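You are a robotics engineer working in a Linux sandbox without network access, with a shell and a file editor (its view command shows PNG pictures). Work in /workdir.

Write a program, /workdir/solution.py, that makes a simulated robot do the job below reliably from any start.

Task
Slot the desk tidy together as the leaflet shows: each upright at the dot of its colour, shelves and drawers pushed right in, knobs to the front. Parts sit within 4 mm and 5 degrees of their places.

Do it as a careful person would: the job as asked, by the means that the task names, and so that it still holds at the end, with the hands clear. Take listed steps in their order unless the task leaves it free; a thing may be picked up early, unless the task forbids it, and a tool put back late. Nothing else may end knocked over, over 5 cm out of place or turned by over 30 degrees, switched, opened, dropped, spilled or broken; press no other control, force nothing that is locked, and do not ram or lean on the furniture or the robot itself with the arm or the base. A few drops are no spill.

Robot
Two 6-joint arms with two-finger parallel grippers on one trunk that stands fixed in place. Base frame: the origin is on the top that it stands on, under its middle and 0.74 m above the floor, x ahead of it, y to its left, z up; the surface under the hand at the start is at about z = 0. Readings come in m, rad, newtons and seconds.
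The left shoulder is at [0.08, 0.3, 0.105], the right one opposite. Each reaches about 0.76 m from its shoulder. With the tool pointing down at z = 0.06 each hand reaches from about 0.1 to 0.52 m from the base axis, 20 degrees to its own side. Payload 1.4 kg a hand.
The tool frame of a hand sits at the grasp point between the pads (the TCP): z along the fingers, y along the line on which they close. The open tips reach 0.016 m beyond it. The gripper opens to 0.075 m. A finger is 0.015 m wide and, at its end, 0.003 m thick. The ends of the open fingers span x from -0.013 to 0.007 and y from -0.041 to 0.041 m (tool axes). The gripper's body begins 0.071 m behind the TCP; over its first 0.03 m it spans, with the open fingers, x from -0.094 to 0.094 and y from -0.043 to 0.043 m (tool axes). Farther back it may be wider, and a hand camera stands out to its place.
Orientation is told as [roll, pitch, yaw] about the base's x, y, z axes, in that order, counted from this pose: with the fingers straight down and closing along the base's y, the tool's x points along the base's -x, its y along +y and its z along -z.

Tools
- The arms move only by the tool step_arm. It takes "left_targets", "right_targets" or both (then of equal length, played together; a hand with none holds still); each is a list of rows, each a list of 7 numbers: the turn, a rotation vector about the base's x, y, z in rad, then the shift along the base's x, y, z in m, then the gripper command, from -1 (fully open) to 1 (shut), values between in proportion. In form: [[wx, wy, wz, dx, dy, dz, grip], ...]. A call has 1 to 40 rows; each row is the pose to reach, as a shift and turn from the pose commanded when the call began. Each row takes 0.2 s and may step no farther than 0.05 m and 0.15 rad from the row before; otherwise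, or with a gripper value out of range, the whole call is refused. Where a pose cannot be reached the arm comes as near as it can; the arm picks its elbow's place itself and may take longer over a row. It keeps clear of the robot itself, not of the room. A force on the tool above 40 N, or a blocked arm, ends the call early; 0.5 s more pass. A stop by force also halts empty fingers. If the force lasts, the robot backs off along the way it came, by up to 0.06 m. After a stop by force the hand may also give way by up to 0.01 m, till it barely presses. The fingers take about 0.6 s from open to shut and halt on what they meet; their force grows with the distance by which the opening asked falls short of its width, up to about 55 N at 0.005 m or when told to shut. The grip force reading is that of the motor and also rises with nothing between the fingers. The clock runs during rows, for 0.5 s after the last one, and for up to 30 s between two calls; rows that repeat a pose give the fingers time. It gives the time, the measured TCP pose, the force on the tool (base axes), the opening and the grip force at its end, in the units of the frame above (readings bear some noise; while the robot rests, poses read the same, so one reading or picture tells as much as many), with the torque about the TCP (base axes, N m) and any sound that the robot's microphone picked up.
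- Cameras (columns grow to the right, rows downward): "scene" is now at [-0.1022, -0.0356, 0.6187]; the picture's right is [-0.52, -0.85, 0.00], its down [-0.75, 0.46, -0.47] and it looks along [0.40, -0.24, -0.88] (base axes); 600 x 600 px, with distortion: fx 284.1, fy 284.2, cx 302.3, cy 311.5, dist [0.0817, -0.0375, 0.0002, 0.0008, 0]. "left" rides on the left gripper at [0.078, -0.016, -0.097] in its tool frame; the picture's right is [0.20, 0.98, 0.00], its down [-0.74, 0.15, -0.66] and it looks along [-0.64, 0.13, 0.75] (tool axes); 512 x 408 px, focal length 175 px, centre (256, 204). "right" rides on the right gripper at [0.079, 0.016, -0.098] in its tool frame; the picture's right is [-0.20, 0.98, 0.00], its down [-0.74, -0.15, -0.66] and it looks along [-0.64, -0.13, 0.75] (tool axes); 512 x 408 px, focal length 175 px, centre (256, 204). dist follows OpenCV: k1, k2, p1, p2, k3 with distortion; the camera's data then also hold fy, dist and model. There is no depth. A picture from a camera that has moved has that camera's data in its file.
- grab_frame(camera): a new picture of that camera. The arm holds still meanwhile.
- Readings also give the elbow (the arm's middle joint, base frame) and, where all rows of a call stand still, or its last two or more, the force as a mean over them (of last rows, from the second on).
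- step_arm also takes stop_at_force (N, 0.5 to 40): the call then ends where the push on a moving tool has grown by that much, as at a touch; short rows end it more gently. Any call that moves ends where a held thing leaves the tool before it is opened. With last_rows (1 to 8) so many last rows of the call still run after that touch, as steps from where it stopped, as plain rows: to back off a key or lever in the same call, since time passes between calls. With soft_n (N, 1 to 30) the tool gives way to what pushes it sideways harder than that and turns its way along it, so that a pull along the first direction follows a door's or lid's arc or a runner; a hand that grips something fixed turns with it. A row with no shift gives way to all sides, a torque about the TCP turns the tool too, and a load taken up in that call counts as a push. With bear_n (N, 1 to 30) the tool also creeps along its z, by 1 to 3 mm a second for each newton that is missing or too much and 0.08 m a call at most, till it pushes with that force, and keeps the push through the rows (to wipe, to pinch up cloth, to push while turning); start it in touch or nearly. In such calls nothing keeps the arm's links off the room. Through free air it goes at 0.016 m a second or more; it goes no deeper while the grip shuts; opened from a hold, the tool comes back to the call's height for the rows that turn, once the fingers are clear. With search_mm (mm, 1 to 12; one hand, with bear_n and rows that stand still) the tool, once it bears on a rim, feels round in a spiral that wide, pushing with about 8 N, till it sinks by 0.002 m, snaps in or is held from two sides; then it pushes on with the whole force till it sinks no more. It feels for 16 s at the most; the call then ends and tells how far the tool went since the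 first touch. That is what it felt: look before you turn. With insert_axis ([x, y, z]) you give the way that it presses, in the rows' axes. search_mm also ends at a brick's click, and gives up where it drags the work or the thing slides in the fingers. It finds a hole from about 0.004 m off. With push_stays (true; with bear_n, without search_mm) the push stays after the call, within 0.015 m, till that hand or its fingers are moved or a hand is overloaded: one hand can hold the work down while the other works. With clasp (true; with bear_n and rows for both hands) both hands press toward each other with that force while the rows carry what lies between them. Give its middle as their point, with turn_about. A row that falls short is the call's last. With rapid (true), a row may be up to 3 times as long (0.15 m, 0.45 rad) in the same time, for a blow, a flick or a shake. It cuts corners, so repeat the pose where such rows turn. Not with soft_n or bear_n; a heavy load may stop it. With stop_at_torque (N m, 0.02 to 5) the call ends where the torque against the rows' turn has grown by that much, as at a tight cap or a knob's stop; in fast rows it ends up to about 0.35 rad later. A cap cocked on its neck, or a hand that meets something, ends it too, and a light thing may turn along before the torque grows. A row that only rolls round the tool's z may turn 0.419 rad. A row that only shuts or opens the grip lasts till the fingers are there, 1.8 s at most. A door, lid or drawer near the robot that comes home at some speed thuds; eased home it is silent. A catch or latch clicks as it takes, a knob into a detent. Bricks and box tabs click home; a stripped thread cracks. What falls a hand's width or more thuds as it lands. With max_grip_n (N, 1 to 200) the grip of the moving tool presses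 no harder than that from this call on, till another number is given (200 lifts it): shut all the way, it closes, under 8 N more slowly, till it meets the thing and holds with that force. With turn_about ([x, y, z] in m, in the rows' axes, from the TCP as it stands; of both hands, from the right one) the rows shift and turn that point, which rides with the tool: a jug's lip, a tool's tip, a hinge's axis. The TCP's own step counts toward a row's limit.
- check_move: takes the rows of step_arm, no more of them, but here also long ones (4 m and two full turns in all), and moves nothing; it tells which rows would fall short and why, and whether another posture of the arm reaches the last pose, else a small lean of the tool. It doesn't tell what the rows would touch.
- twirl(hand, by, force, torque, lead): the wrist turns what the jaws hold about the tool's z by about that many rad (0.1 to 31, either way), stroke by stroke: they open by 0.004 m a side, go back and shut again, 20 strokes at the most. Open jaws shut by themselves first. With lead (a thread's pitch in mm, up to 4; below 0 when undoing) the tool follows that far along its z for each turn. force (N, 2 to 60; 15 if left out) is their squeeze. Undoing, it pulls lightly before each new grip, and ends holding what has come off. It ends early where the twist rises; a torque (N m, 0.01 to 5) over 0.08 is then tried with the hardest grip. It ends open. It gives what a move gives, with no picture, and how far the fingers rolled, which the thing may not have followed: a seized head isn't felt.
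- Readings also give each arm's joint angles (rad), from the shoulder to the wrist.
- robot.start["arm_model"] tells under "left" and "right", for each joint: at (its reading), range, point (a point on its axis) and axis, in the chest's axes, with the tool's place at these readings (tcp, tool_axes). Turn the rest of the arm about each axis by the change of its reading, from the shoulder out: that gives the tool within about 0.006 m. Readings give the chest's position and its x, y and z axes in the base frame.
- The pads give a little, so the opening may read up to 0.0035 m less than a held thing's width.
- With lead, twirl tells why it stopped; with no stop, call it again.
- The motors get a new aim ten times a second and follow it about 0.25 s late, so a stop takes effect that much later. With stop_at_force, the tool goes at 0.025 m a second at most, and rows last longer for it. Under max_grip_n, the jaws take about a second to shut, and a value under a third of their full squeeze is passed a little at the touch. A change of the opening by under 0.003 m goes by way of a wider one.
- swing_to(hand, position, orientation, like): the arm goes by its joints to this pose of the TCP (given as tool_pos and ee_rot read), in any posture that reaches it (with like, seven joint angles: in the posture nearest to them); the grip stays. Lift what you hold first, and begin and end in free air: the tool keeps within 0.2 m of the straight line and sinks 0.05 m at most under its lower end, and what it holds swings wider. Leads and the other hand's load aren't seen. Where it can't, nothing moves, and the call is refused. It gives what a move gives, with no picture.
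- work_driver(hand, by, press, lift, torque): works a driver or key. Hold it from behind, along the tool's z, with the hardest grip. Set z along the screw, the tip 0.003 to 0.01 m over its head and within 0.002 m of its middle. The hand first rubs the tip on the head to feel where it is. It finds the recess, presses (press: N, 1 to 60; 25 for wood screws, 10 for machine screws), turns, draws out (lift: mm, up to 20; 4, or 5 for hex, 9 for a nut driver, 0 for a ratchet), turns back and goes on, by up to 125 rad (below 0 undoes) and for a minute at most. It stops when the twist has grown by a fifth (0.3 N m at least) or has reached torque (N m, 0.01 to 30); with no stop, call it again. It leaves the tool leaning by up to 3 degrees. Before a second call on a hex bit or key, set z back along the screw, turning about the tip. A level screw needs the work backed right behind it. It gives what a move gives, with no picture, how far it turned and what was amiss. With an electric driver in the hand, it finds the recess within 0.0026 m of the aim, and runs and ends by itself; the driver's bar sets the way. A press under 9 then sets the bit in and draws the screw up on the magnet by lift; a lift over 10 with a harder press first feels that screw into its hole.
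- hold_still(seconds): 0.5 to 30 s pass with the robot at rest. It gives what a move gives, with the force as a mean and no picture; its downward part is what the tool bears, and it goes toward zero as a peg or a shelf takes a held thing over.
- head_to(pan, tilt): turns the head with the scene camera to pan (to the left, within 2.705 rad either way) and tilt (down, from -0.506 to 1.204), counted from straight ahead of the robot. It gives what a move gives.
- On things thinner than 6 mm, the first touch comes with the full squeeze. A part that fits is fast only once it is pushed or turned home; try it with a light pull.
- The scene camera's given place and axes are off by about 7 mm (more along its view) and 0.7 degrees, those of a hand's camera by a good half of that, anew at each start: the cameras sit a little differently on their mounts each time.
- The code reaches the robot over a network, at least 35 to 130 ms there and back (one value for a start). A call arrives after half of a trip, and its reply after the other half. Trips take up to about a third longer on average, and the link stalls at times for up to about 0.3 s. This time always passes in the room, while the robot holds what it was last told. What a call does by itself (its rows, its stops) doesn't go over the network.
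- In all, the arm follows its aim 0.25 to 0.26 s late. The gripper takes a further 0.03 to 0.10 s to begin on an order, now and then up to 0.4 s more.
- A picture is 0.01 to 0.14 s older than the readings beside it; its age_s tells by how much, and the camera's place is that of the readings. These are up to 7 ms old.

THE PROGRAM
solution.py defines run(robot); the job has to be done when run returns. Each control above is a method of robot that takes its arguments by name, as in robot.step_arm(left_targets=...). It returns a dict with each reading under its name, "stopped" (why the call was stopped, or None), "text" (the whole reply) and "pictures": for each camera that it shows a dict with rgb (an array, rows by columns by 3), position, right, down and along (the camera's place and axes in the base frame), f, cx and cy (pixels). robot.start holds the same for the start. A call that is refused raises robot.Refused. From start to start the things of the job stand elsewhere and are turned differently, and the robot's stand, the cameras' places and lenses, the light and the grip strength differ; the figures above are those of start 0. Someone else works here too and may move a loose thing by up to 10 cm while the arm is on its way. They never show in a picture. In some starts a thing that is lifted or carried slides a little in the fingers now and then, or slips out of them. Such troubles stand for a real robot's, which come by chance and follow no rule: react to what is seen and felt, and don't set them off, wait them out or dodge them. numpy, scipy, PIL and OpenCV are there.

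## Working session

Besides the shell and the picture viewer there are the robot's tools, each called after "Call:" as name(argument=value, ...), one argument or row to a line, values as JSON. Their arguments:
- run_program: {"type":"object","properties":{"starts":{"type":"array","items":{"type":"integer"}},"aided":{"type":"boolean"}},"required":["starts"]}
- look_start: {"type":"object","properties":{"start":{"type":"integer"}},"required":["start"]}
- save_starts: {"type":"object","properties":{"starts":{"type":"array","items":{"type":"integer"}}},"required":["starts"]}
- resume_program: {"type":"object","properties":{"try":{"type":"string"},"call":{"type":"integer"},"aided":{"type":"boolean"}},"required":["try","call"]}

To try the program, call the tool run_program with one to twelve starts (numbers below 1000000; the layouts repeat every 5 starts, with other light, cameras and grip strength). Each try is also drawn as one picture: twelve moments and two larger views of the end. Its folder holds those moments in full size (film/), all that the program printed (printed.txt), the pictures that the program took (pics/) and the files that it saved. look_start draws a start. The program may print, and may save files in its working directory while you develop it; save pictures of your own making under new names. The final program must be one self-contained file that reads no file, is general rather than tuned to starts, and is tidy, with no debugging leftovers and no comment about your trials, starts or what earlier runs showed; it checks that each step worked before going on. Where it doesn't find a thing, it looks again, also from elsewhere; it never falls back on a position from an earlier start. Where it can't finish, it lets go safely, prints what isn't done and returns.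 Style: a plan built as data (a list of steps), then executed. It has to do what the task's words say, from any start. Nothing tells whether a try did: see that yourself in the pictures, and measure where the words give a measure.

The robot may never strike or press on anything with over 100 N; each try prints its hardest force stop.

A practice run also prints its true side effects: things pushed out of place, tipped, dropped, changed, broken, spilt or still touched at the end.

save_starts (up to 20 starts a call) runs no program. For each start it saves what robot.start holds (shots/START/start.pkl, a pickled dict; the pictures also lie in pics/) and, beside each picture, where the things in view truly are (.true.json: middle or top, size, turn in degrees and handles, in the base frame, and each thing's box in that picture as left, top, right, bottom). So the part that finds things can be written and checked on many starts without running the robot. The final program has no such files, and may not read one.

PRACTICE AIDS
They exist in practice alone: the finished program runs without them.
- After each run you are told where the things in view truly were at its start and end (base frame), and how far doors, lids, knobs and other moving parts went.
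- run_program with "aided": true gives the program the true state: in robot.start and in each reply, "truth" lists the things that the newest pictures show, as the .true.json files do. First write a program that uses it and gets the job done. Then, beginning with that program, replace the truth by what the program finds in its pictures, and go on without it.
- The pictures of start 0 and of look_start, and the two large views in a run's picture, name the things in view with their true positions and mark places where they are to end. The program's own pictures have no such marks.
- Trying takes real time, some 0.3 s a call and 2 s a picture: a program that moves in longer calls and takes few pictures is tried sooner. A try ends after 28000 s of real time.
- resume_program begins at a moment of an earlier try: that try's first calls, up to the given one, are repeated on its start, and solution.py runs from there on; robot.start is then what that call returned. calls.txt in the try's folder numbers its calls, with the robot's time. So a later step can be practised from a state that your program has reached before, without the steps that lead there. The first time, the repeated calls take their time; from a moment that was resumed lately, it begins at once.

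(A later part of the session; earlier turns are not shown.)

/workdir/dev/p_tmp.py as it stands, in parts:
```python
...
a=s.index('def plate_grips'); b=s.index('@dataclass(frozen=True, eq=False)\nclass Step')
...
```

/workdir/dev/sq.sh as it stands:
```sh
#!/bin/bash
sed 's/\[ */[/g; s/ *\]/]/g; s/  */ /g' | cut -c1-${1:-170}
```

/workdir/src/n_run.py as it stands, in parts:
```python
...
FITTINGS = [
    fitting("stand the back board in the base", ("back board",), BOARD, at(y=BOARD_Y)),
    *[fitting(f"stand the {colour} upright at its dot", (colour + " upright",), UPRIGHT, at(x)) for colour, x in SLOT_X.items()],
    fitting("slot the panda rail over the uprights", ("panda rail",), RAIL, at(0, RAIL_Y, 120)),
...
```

View /workdir/runs/020_start55/film.png

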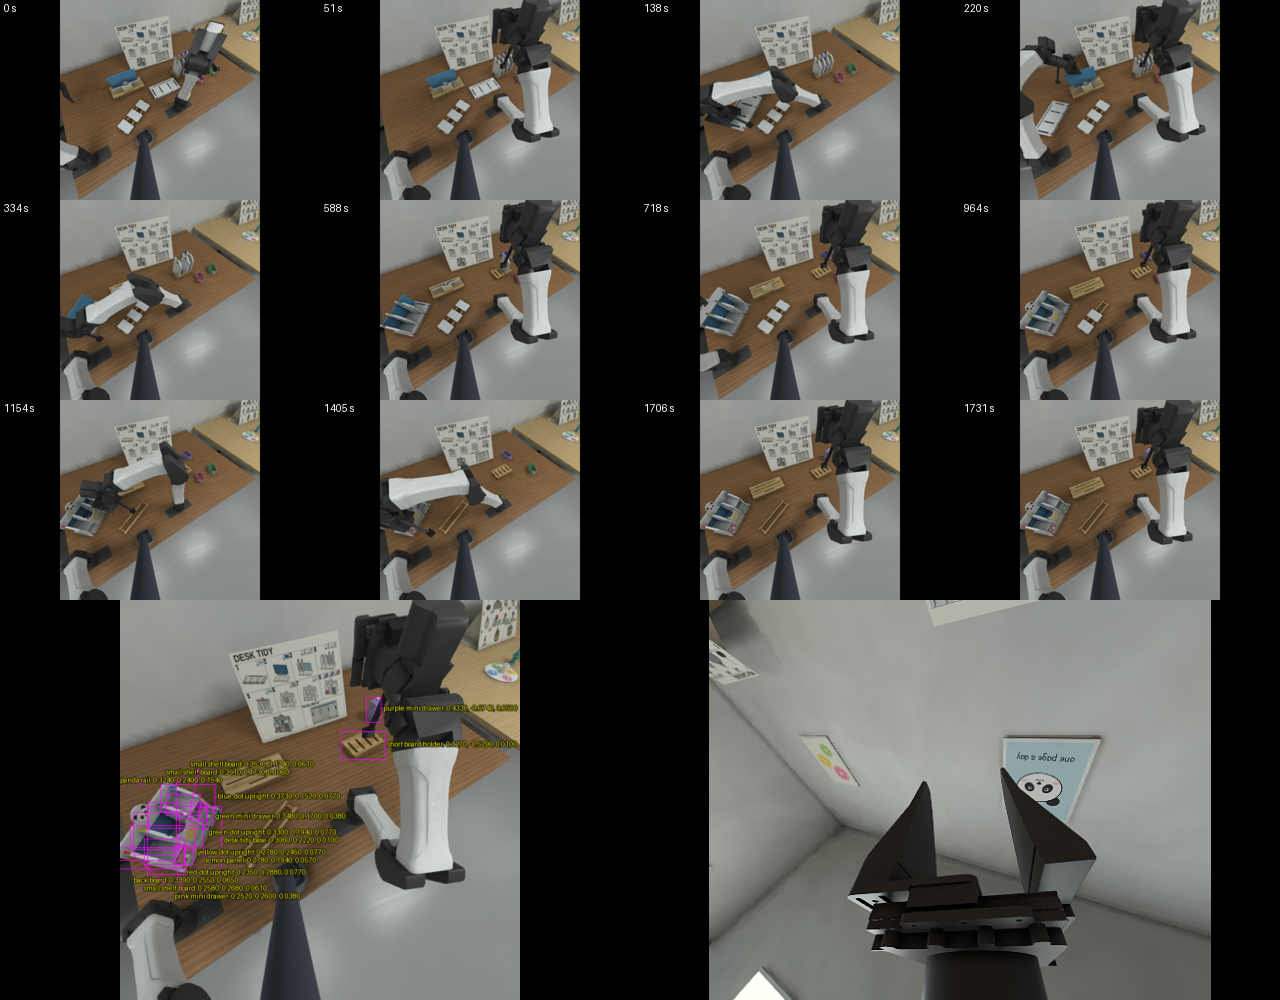

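```bash
cd /workdir; ls runs/020_start60/pics | grep png; python3 - <<'E'
import cv2,glob,numpy as np
f=sorted(glob.glob('runs/020_start60/pics/*_scene.png'))[1:7]
ims=[cv2.imread(x) for x in f]
im=np.vstack([np.hstack(ims[:3]),np.hstack(ims[3:6])]); cv2.imwrite('v/a.png',cv2.resize(im,None,fx=.8,fy=.8,interpolation=cv2.INTER_AREA))
E
awk '/STEP 13/{o=1} o' runs/020_start27/debug.txt | grep -v -E "learn|candidate|find head|zones|settle" | dev/sq.sh 190 | grep -v "seen \[0. 0. 0. 0. 0. 0.\]" | head -50
```

```text
000_left.png
000_right.png
000_scene.png
009_scene.png
012_scene.png
017_scene.png
021_scene.png
023_scene.png
025_scene.png
028_left.png
033_right.png
036_right.png
1323.7 STEP 13 push in the mint drawer 
1323.7 locate base 0.59 [341.6 93.96 0.39 0.24 -0.3 -74.87]
1323.7 hold push in the mint drawer mint drawer left 1 58 0.24
1323.7 stopover mint drawer right 0.2 [210. -300. 0. -0. -0. -135.]
1328.2 travel right 0.025 2 0.65 [-0.21 0.32 1.83 1.47 1.68 -0.16]
1334.6 find right mint drawer 0.93 235 [2.78 -3.03 2.62 -0.64 -0.04 0.79]
1334.6 offsets [0.28 0.08 -0.99 3.75 1.42 -1.18] place [206.2 -367.81 -88.39] seen [0.82 -1.37 1.05 -0.16 -0.04 0.15]
1336.3 find right mint drawer 0.91 235 [0.2 -0.5 0.66 -0.29 0.05 0.]
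1336.3 offsets [0.26 0.02 -1.02 3.69 1.41 -1.19] place [206.17 -367.91 -88.4] seen [0.12 -0.34 0.25 -0.15 0.03 -0.]
1341.2 gripped mint drawer [0.49 0.32 -0.03 0.21 -0.23 -0.17] 0.0481
1344.0 held mint drawer 0.9 215 [-0.35 0.11 -0.28 -0.16 0.1 0.48]
1344.0 held mint drawer 0.9 215 [-0.38 0.06 -0.5 -0.21 0.26 0.46]
1344.0 travel right 0.025 3 0.28 [-0.45 0.35 2.02 1.31 1.35 0.31]
1348.8 held mint drawer 0.93 216 [-0.31 -0.02 -0.3 -0.3 0.12 0.41]
1348.8 held mint drawer 0.93 216 [-0.36 -0.04 -0.53 -0.31 0.31 0.39]
1356.9 find right mint drawer 0.91 233 [4.25 -1.31 0.39 -0.13 -0.07 -0.36]
1356.9 offsets [0.29 -0.02 -1.07 3.72 1.41 -1.2] place [207. -302.5 -135.32] seen [0.19 -0.26 0.17 -0.07 -0.04 -0.]
1356.9 hold push in the mint drawer mint drawer left 1 58 0.24
1358.6 travel right 0.025 2 0.63 [-0.4 -1. 1.9 0.67 1.57 0.]
1365.0 travel left 0.025 2 1.27 [1.43 0.97 0.63 0.98 1.92 0.59]
1376.2 NOTE None ['left hand out of reach, approached as far as the arm can: row 10 (row 10: the arm would meet the other arm; short by 0.006 m and 0.0 rad)', "left joints allow a turn about
1376.2 find left mint drawer 0.09 230 [10.91 -1.93 1.83 0.26 -0.33 0.48]
1376.2 locate mint drawer 0.69 [173.14 -359.32 6.32 -1.19 -0.33 -134.06]
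1376.2 PLACED mint drawer [173.14 -359.32 6.32 -1.19 -0.33 -134.06] [207. -302.5 0. -0. -0. -135.32]
1376.2 find left mint drawer 0.71 256 [2.57 -1.99 7.85 0.95 -0.81 -0.09]
1376.2 offsets [-0.12 0.23 0.17 -0.15 -0.17 -2.92] place [173.23 -354.45 -134.13] seen [1.68 1.95 5.95 0.65 -0.58 0.05]
1376.2 hold push in the mint drawer mint drawer left 1 58 0.24
1376.2 stopover mint drawer right 0.18 [210. -300. 0. -0. -0. -135.]
1378.6 travel left 0.025 2 1.24 [-0.4 -1. 1.9 0.67 1.57 0.]
1390.2 travel right 0.025 2 0.6 [-0.67 0.2 1.95 1.48 1.49 0.11]
1396.5 find right mint drawer 0.93 233 [-0.75 1.36 0.23 -0.03 -0. -0.75]
1396.5 offsets [0.36 -0.07 -1. 3.68 1.51 -1.36] place [174.15 -355.01 -134.48] seen [-0.13 0.24 0.09 0.01 -0. -0.15]
1398.2 find right mint drawer 0.91 234 [-0.37 1.59 -0.1 0.07 -0. -0.23]
1398.2 offsets [0.36 -0.06 -0.91 3.58 1.55 -1.41] place [174.58 -355.3 -134.54] seen [-0.15 0.77 -0.06 0.07 -0. -0.11]
1404.1 gripped mint drawer [-0.52 0.63 -2.23 -0.14 -0.09 -0.08] 0.0481
1406.9 held mint drawer 0.93 213 [-0.04 0.03 -0.34 -0.3 -0.14 0.29]
1406.9 held mint drawer 0.93 213 [-0.05 0.02 -0.37 -0.3 -0.12 0.28]
1406.9 travel right 0.025 2 0.1 [-0.45 0.35 2.03 1.3 1.34 0.31]
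1409.2 held mint drawer 0.93 213 [-0.03 0.06 -0.29 -0.3 -0.19 0.27]
1409.2 held mint drawer 0.93 213 [-0.04 0.06 -0.29 -0.3 -0.2 0.27]
1417.3 find right mint drawer 0.91 235 [0.05 -0.47 -0.01 0.02 0.01 -0.11]
1417.3 offsets [0.36 -0.06 -0.91 3.58 1.55 -1.41] place [209.61 -299.69 -135.11] seen [-0.01 0.01 0. 0.01 0.01 0.]
1417.3 hold push in the mint drawer mint drawer left 1 58 0.24
1417.3 travel right 0.025 2 0.63 [-0.4 -1. 1.9 0.67 1.57 0.]
1423.9 travel left 0.025 2 1.27 [1.43 0.98 0.61 1. 1.92 0.6]
1435.1 NOTE None ['left hand out of reach, approached as far as the arm can: row 10 (row 10: the arm would meet the other arm; short by 0.003 m and 0.0 rad)', "left joints allow a turn about
1435.1 find left mint drawer 0.7 232 [2.31 -0. 5.56 0.62 -0.49 0.14]
1435.1 offsets [-0.28 0.28 0.28 -0.16 -0.23 -3.15] place [209.17 -299.45 -134.99] seen [1.35 0.68 4.61 0.46 -0.35 0.04]
1436.0 NOTE None ['left hand out of reach, approached as far as the arm can: row 1 (row 1: the arm would meet the other arm; short by 0.026 m and 0.035 rad)', "left joints allow a turn about
1436.0 find left mint drawer 0.7 232 [1.43 0.54 4.66 0.47 -0.46 0.01]
```

View /workdir/v/a.png

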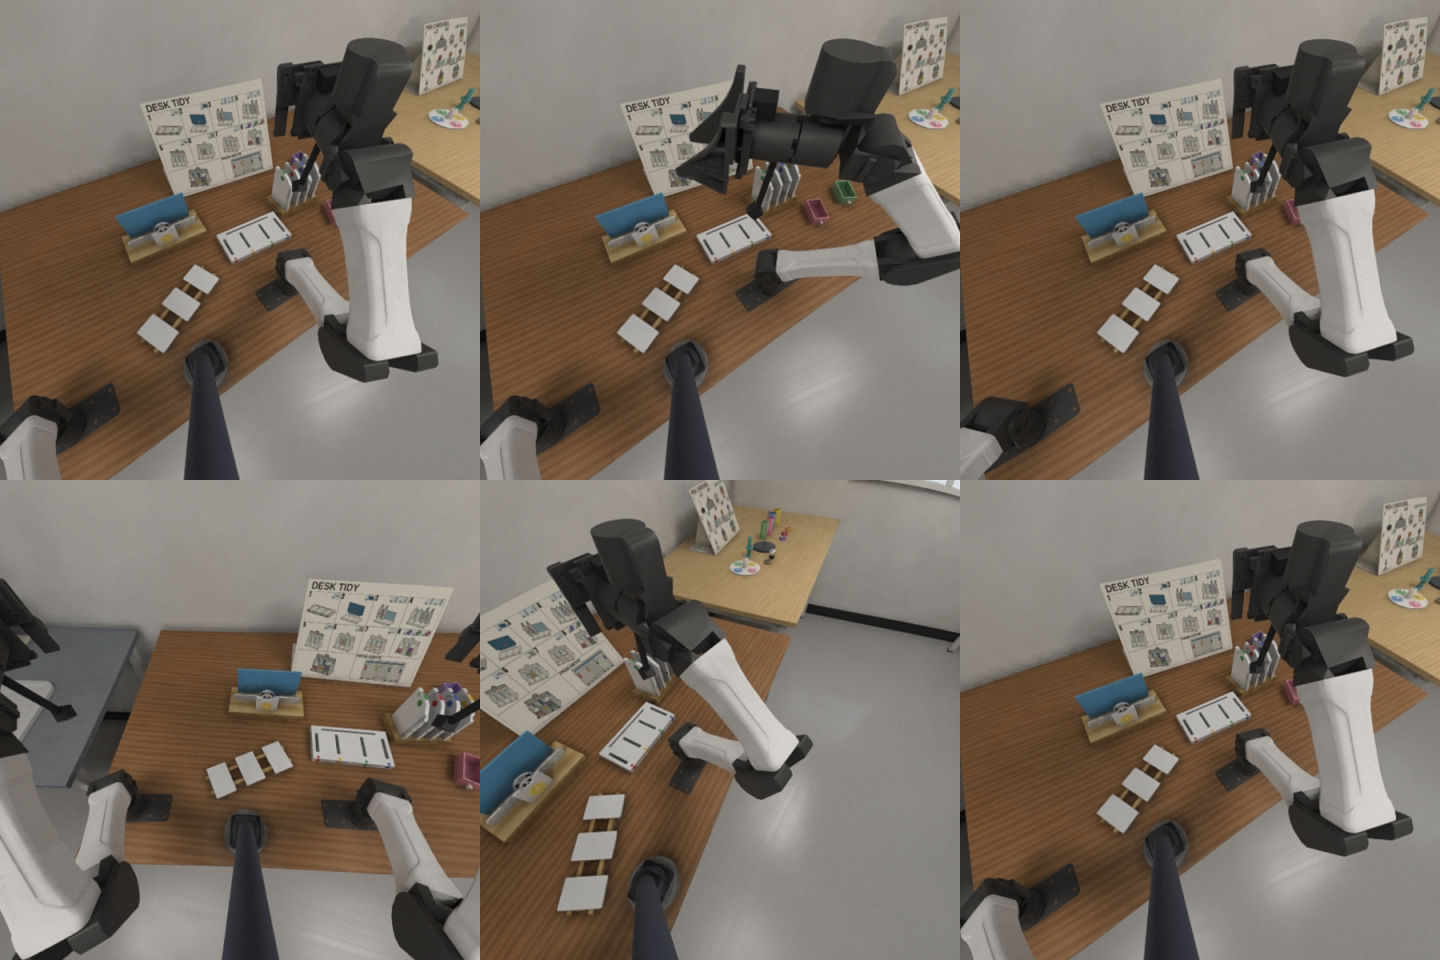

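```bash
cd /workdir; awk '/STEP 13/{o=1} o' runs/020_start27/debug.txt | grep -E "hold |stopover|TROUBLE|NOTE|gripped" | dev/sq.sh 150 | awk '{k=$2$3$4$5$6$7$8$9$10; if(k!=p) print; p=k}' | tail -n +10 | head -50 | cut -c1-140; grep -h NOTE runs/020_start*/debug.txt runs/019_start*/debug.txt | grep -o "(row [0-9]*: [a-z ']*\|: the held[a-z ]*\|stopped in[^;]*" | sed 's/row [0-9]*//' | sort | uniq -c; grep -B12 -A25 "held thing left" runs/020_start28/debug.txt | grep -v -E "learn|candidate|find head|zones|settle" | dev/sq.sh 150 |  grep -v "seen \[0. 0. 0. 0. 0. 0.\]"
```

```text
1435.1 NOTE None ['left hand out of reach, approached as far as the arm can: row 10 (row 10: the arm would meet the other arm; short by 0.00
1439.3 hold push in the mint drawer mint drawer left 3 68 0.16
1441.2 NOTE None ['left hand out of reach, approached as far as the arm can: row 6 (row 6: the arm would meet the other arm; short by 0.003 
1446.1 hold push in the mint drawer mint drawer left 1 58 0.0
1447.1 NOTE None ['left hand out of reach, approached as far as the arm can: row 1 (row 1: the arm would meet the other arm; short by 0.01 m
1451.3 hold push in the mint drawer mint drawer left 1 58 0.0
1452.5 NOTE None ['left hand out of reach, approached as far as the arm can: row 1 (row 1: the arm would meet the other arm; short by 0.009 
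1456.8 hold push in the mint drawer mint drawer left 1 58 0.0
1457.8 NOTE None ['left hand out of reach, approached as far as the arm can: row 1 (row 1: the arm would meet the other arm; short by 0.01 m
1462.0 TROUBLE the mint drawer cannot be taken up
1473.0 hold push in the mint drawer mint drawer left 1 58 0.0
1487.7 NOTE None ['left hand out of reach, approached as far as the arm can: row 14 (row 14: the arm would meet the other arm; short by 0.00
1491.9 hold push in the mint drawer mint drawer left 1 58 0.0
1492.7 NOTE None ['left hand out of reach, approached as far as the arm can: row 1 (row 1: the arm would meet the other arm; short by 0.003 
1496.9 hold push in the mint drawer mint drawer left 1 58 0.0
1497.7 NOTE None ['left hand out of reach, approached as far as the arm can: row 1 (row 1: the arm would meet the other arm; short by 0.004 
1502.2 hold push in the mint drawer mint drawer left 1 58 0.0
1503.0 NOTE None ['left hand out of reach, approached as far as the arm can: row 1 (row 1: the arm would meet the other arm; short by 0.011 
1507.2 hold push in the mint drawer mint drawer left 1 58 0.0
1508.0 NOTE None ['left hand out of reach, approached as far as the arm can: row 1 (row 1: the arm would meet the other arm; short by 0.01 m
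1512.2 hold push in the mint drawer mint drawer left 1 58 0.0
1513.0 NOTE None ['left hand out of reach, approached as far as the arm can: row 1 (row 1: the arm would meet the other arm; short by 0.011 
1517.2 hold push in the mint drawer mint drawer left 1 58 0.0
1518.0 NOTE None ['left hand out of reach, approached as far as the arm can: row 1 (row 1: the arm would meet the other arm; short by 0.011 
1522.3 hold push in the mint drawer mint drawer left 1 58 0.0
1523.1 NOTE None ['left hand out of reach, approached as far as the arm can: row 1 (row 1: the arm would meet the other arm; short by 0.011 
1527.5 TROUBLE the mint drawer cannot be taken up
1539.3 hold push in the mint drawer mint drawer left 1 58 0.0
1553.0 NOTE None ['left hand out of reach, approached as far as the arm can: row 12 (row 12: the arm would meet the other arm; short by 0.00
1557.2 hold push in the mint drawer mint drawer left 1 58 0.0
1558.0 NOTE None ['left hand out of reach, approached as far as the arm can: row 1 (row 1: the arm would meet the other arm; short by 0.007 
1562.2 hold push in the mint drawer mint drawer left 1 58 0.0
1563.0 NOTE None ['left hand out of reach, approached as far as the arm can: row 1 (row 1: the arm would meet the other arm; short by 0.005 
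1567.2 hold push in the mint drawer mint drawer left 1 58 0.0
1568.0 NOTE None ['left hand out of reach, approached as far as the arm can: row 1 (row 1: the arm would meet the other arm; short by 0.006 
1572.4 hold push in the mint drawer mint drawer left 1 58 0.0
1573.2 NOTE None ['left hand out of reach, approached as far as the arm can: row 1 (row 1: the arm would meet the other arm; short by 0.006 
1577.3 hold push in the mint drawer mint drawer left 1 58 0.0
1578.2 NOTE None ['left hand out of reach, approached as far as the arm can: row 1 (row 1: the arm would meet the other arm; short by 0.005 
1582.4 hold push in the mint drawer mint drawer left 1 58 0.0
1583.2 NOTE None ['left hand out of reach, approached as far as the arm can: row 1 (row 1: the arm would meet the other arm; short by 0.005 
1587.4 hold push in the mint drawer mint drawer left 1 58 0.0
1588.2 NOTE None ['left hand out of reach, approached as far as the arm can: row 1 (row 1: the arm would meet the other arm; short by 0.005 
    127 (: the arm would meet the other arm
      2 stopped in  (left hand): the held thing left the tool
      2 stopped in  (right hand): the held thing left the tool
 701.8 hold push in the left shelf shelf 1 left 1 42 0.22
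 704.2 travel left 0.025 2 0.47 [-1.05 -0.27 2.26 0.97 1.37 -0.8]
 709.4 find left shelf rest 0.93 553 [-2.41 -5.68 -0.41 -0.59 1.34 -0.07]
 709.4 offsets [-0.4 0.22 -0.69 0.69 0.46 -0.57] place [222.95 401.87 -76.55] seen [-5.27 -1.93 -0.41 -0.59 1.34 0.02]
 711.3 find left shelf rest 0.92 482 [-5.76 -2.56 -1.06 -0.78 1.5 -0.]
 711.3 offsets [-0.4 0.22 -0.69 0.69 0.46 -0.57] place [222.54 402.1 -76.57] seen [-5.45 -2.22 -1.06 -0.78 1.5 0.02]
 711.3 refit shelf 1 0.96 113 [-0.14 0.14 -0.04 0.06 0.08 0.04]
 715.6 gripped shelf 1 [-1.13 0.24 0.47 0.16 -0.05 0.09] 0.0557
 718.4 NOTE stopped in row 3 (left hand): the held thing left the tool; the commanded pose is now the measured one ["left joints allow a turn about th
 718.4 TROUBLE the left arm was stopped on its way
 722.1 travel left 0.025 3 0.29 [-0.6 -0.48 2.2 1.16 1.56 0.01]
 727.1 find left shelf rest 0.73 579 [-4.16 -0.24 0.04 -0.36 0.99 -0.15]
 727.1 offsets [-0.59 0.23 -0.7 0.71 0.06 -0.46] place [222.61 402.23 -76.57] seen [-2.41 -0.65 0.07 -0.23 0.6 0.04]
 727.1 refit shelf 1 0.12 113 [-0.25 -3.01 -0.13 0.07 -0.04 -0.01]
 727.1 refit shelf 1 0.15 108 [2.57 -3.91 -0.37 -0.13 0.21 -0.84]
 727.1 travel left 0.025 2 0.11 [-0.5 -0.43 2.16 1.22 1.75 0.78]
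 730.2 find left shelf rest 0.73 454 [-2.73 -1.07 0.52 -0.23 0.68 0.05]
 730.2 offsets [-0.63 0.21 -0.69 0.72 -0.18 -0.45] place [222.59 402.3 -76.56] seen [-1.87 -0.65 0.38 -0.16 0.46 0.04]
 730.2 refit shelf 1 0.13 99 [0.2 -2.95 -0.04 -0.01 0.07 0.28]
 730.2 refit shelf 1 0.95 77 [-21.27 -2.77 1.41 -0.91 -0.01 -5.7]
 730.2 travel left 0.025 2 0.34 [-0.4 -1. 1.9 0.67 1.57 0.]
```

```bash
cd /workdir; for f in $(grep -l "no place for the base" /tmp/r/*.txt); do echo "$(basename $f) $(grep -h -o '^layout [-0-9.]*' $f) $(grep -h '^moved' $f) | $(grep -h 'rehearsal fails' $f | sed 's/.*rehearsal fails //; s/ \[.*//; s/push in the //; s/stand the //; s/ at its dot//' | sort | uniq -c | sort -rn | head -3 | tr -s ' ' | tr '\n' ';') tried $(grep -c 'base pose' $f)"; done
```

```text
0.txt layout -0.4  |  18 left shelf; 12 lower right shelf; 9 back board in the base; tried 45
10.txt layout 0.0 moved base |  tried 0
103.txt layout 0.0 moved base |  tried 0
15.txt layout 0.0  |  tried 0
25.txt layout 0.0 moved base |  54 slide the lemon panel down the middle; 15 slot the panda rail over the uprights; 15 back board in the base; tried 90
29.txt layout 0.0 moved pink drawer |  tried 0
31.txt layout 0.0  |  tried 0
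38.txt layout 0.0 moved pink drawer |  9 slot the panda rail over the uprights; tried 9
43.txt layout 0.0 moved base |  72 slot the panda rail over the uprights; tried 72
46.txt layout 0.0  |  tried 0
47.txt layout 0.0  |  60 slot the panda rail over the uprights; 30 slide the lemon panel down the middle; tried 90
49.txt layout 0.0  |  tried 0
51.txt layout 0.0  |  tried 0
57.txt layout 0.0  |  tried 0
58.txt layout 0.0  |  tried 0
59.txt layout 0.0 moved purple drawer |  tried 0
61.txt layout 0.0  |  tried 0
71.txt layout 0.0 moved pink drawer |  tried 0
76.txt layout -0.4 moved mint drawer |  63 mint drawer; 18 lower right shelf; 9 slide the lemon panel down the middle; tried 90
87.txt layout 0.0 moved base |  tried 0
88.txt layout -0.4 moved base |  36 purple drawer; 27 mint drawer; 27 lower right shelf; tried 90
90.txt layout 0.0  |  tried 0
93.txt layout 0.0  |  tried 0
```

```bash
cd /workdir; wc -l src/*.py; ls dev; cat dev/build.sh; cat dev/e4.py; cat dev/prelude.py
```

```text
   104 src/a_geom.py
   194 src/b_shape.py
    93 src/c_parts.py
   333 src/d_vision.py
   119 src/e_kin.py
   182 src/f_room.py
   199 src/g_arm.py
   290 src/h_bench.py
    56 src/i_survey.py
   115 src/j_kinds.py
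   285 src/k_choose.py
   153 src/l_handle.py
   312 src/m_tuck.py
    91 src/n_run.py
  2526 total
build.sh
c1.py
c10.py
c11.py
c2.py
c3.py
c4.py
c5.py
c6.py
c7.py
c8.py
c9.py
d007.pkl
dry.py
e1.py
e2.py
e3.py
e4.py
ed.py
f1.py
f2.py
holds.sh
k1.py
k2.py
k3.py
k4.py
kin0.py
l.sh
lib.py
log.pkl
m1.py
m10.py
m11.py
m12.py
m13.py
m14.py
m15.py
m16.py
m17.py
m18.py
m19.py
m2.py
m20.py
m21.py
m22.py
m3.py
m4.py
m5.py
m6.py
m7.py
m8.py
m9.py
many.sh
mont.py
mounts.pkl
o.sh
one.py
p1.py
p_tmp.py
phys.py
prelude.py
pv.py
rnd.sh
s1.py
s2.py
s3.py
s4.py
sq.sh
src_old
stub.py
stubs.sh
sum.sh
t1.py
t2.py
t3.py
t4.py
t5.py
t6.py
t7.py
t8.py
t9.py
tl.sh
tr.py
trace.pkl
v1.py
v2.py
v3.py
v4.py
x1.py
x2.py
x3.py
x4.py
xbase.py
zoom.py
#!/bin/bash
cd /workdir; cat src/[a-y]_*.py dev/prelude.py "$@" > solution.py
PEEK = False
def peek(t, tag, play=None):
    a = t.hold.arm; F = t.mouth[:3, :3].T @ a.force * t.signs; m = t.measured; seen = ''
    if PEEK and play != 0:
        with supposing(t.bench):
            view = a.look(); b = t.bench; r = b.base
            fit = Fit(view, b.group(r, r.pose), freedom(view.pose, 2, 0.6), b.strangers(r), 8)
            r.seat = fit.motion @ r.pose
            refit_held(b, t.hold, view); seen = t.measured
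    debug(f'  > {tag:8s}', m, 'F', F.round(1), 'seen', seen)
_run = run
def run(robot):
    try: _run(robot)
    finally: save_log()
def peek_push(b, a, step, depth): debug('  > nudge', round(depth, 1), ((b.base.pose @ step.mouth)[:3, :3].T @ a.force).round(1))
import pickle, sys
np.set_printoptions(precision=2, suppress=True, linewidth=170)
LOG = []
def tw(T):
    t = pose_twist(T); return np.round(np.r_[t[:3] / MM, t[3:] / DEG], 2)
NOW = [0]
DEBUG = open('debug.txt', 'w', buffering=1) if __name__ != '__main__' and 'STUB' not in globals() else None
np.set_printoptions(legacy='1.25')
def debug(*a): print(f'{NOW[0]:6.1f}', *a, file=DEBUG)
NAMES = {}
def keep(tag, view, bodies, others, fit=None):
    if not hasattr(view, 'kept'): view.kept = cv2.imencode('.jpg', view.rgb.round().astype(np.uint8), [cv2.IMWRITE_JPEG_QUALITY, 96])[1]
    LOG.append(dict(tag=tag, t=NOW[0], rgb=view.kept, focal=view.focal, centre=view.centre, dist=view.dist, read=view.read, pose=view.pose.copy(), blind=np.packbits(view.blind),
        bodies=[(NAMES.get(id(s)), p) for s, p in bodies], others=[(NAMES.get(id(s)), p) for s, p in others], motion=None if fit is None else fit.motion, quality=None if fit is None else fit.quality))
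TRACE = []
def trace(a):
    r = a.reply; h = a.hand; NOW[0] = r['t']
    if r['stopped'] or 'reach' in r['text'] or 'sound' in r['text'] or 'heard' in r['text']: debug('NOTE', r['stopped'], [l for l in r['text'].split('\n') if not l.startswith(('left_', 'right_', 'chest', 'head', 't:'))])
    TRACE.append(dict(hand=h, t=r['t'], aim=a.aim.copy(), reading=a.joints.copy(), way=a.way.copy(), force=a.force.copy(), torque=np.array(r[h + '_torque']), q=np.array(r[h + '_joint angles']), pos=np.array(r[h+'_tool_pos']), text=r['text'][-300:]))
def which_layout(robot):
    L = robot.start.get('truth', [dict(name='desk tidy base', centre=(0.247, 0.114))])
    while isinstance(L, dict): L = L.get('things') or L.get('scene') or sum((v if isinstance(v, list) else [] for v in L.values()), [])
    c = [t['centre'] for t in L if t['name'] == 'desk tidy base'][0]
    return int(np.argmin([np.hypot(c[0] - x, c[1] - y) for x, y, _ in LAYOUTS['base']]))
def save_log():
    pickle.dump(TRACE, open('trace.pkl', 'wb'))
    pickle.dump(LOG, open('log.pkl', 'wb'))
TRUE = {'desk tidy base': 'base', 'long board holder': 'long holder', 'short board holder': 'short holder', 'desk tidy leaflet': 'leaflet',
        'pink mini drawer': 'pink drawer', 'green mini drawer': 'mint drawer', 'purple mini drawer': 'purple drawer'}
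LAYOUTS = {'base': [(0.257,-0.309,-95),(0.297,0.102,-74),(0.248,0.089,-84),(0.247,0.114,-91),(0.259,0.105,-112)],
 'long holder': [(0.42,-0.063,-93),(0.387,0.402,-89),(0.416,0.364,-94),(0.421,0.387,-90),(0.386,0.404,-75)],
 'short holder': [(0.327,-0.526,-90),(0.318,-0.13,-65),(0.2,-0.143,-88),(0.235,-0.119,-73),(0.146,-0.13,-68)],
 'shelf rest': [(0.171,-0.009,-65),(0.194,0.38,-69),(0.24,0.366,-85),(0.223,0.405,-77),(0.192,0.385,-101)],
 'pink drawer': [(0.18,-0.607,-117),(0.205,-0.274,-92),(0.224,-0.276,-92),(0.22,-0.269,-87),(0.237,-0.275,-94)],
 'mint drawer': [(0.194,-0.76,-120),(0.276,-0.393,-54),(0.199,-0.367,-89),(0.197,-0.368,-118),(0.254,-0.379,-55)],
 'purple drawer': [(0.452,-0.693,-85),(0.416,-0.303,-103),(0.362,-0.252,-83),(0.405,-0.18,-102),(0.48,-0.176,-73)]}
def set_layout(b, n):
    T = b.things
    NAMES.update({id(t.shape): k for k, t in T.items()})
    for k, v in LAYOUTS.items():
        T[k].put(None, on_table(v[n][0], v[n][1], v[n][2] * DEG) @ shift(y=0.006 * ('drawer' in k)))
    for c, x in (('green', -57), ('red', -19), ('blue', 19), ('yellow', 57)): T[c + ' upright'].put(T['short holder'], shift(x * MM))
_kit = unpacked_kit
def unpacked_kit():
    things = _kit(); NAMES.update({id(t.shape): k for k, t in things.items()}); return things

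def checkpoint(b, number):
    if 'STUB' in globals(): return ''
    name = lambda c: None if c is None else getattr(c, 'name', None) or c.hand
    state = dict(number=number, t=NOW[0], things={k: (name(t.carrier), t.seat, t.place) for k, t in b.things.items()}, fitted={PLAN.index(s): p.name for s, p in b.fitted.items()}, doubt=b.doubt.matrix, head=(b.head.read, b.head.fix),
                 arms=[{k: v for k, v in vars(a).items() if k not in ('robot', 'link', 'told', 'reply')} for a in b.arms], links=[vars(a.link) for a in b.arms])
    pickle.dump(state, open(f'state{number}.pkl', 'wb')); return ''
def restore(b, state):
    owners = {**b.things, **{a.hand: a for a in b.arms}, None: None}
    for k, (c, seat, place) in state['things'].items(): t = b.things[k]; t.carrier, t.seat, t.place = owners[c], seat, place
    b.fitted = {PLAN[k]: b.things[p] for k, p in state['fitted'].items()}
    b.doubt.matrix = state['doubt']; b.head.read, b.head.fix = state['head']
    for a, v, l in zip(b.arms, state['arms'], state['links']): vars(a).update(v); vars(a.link).update(l)
```

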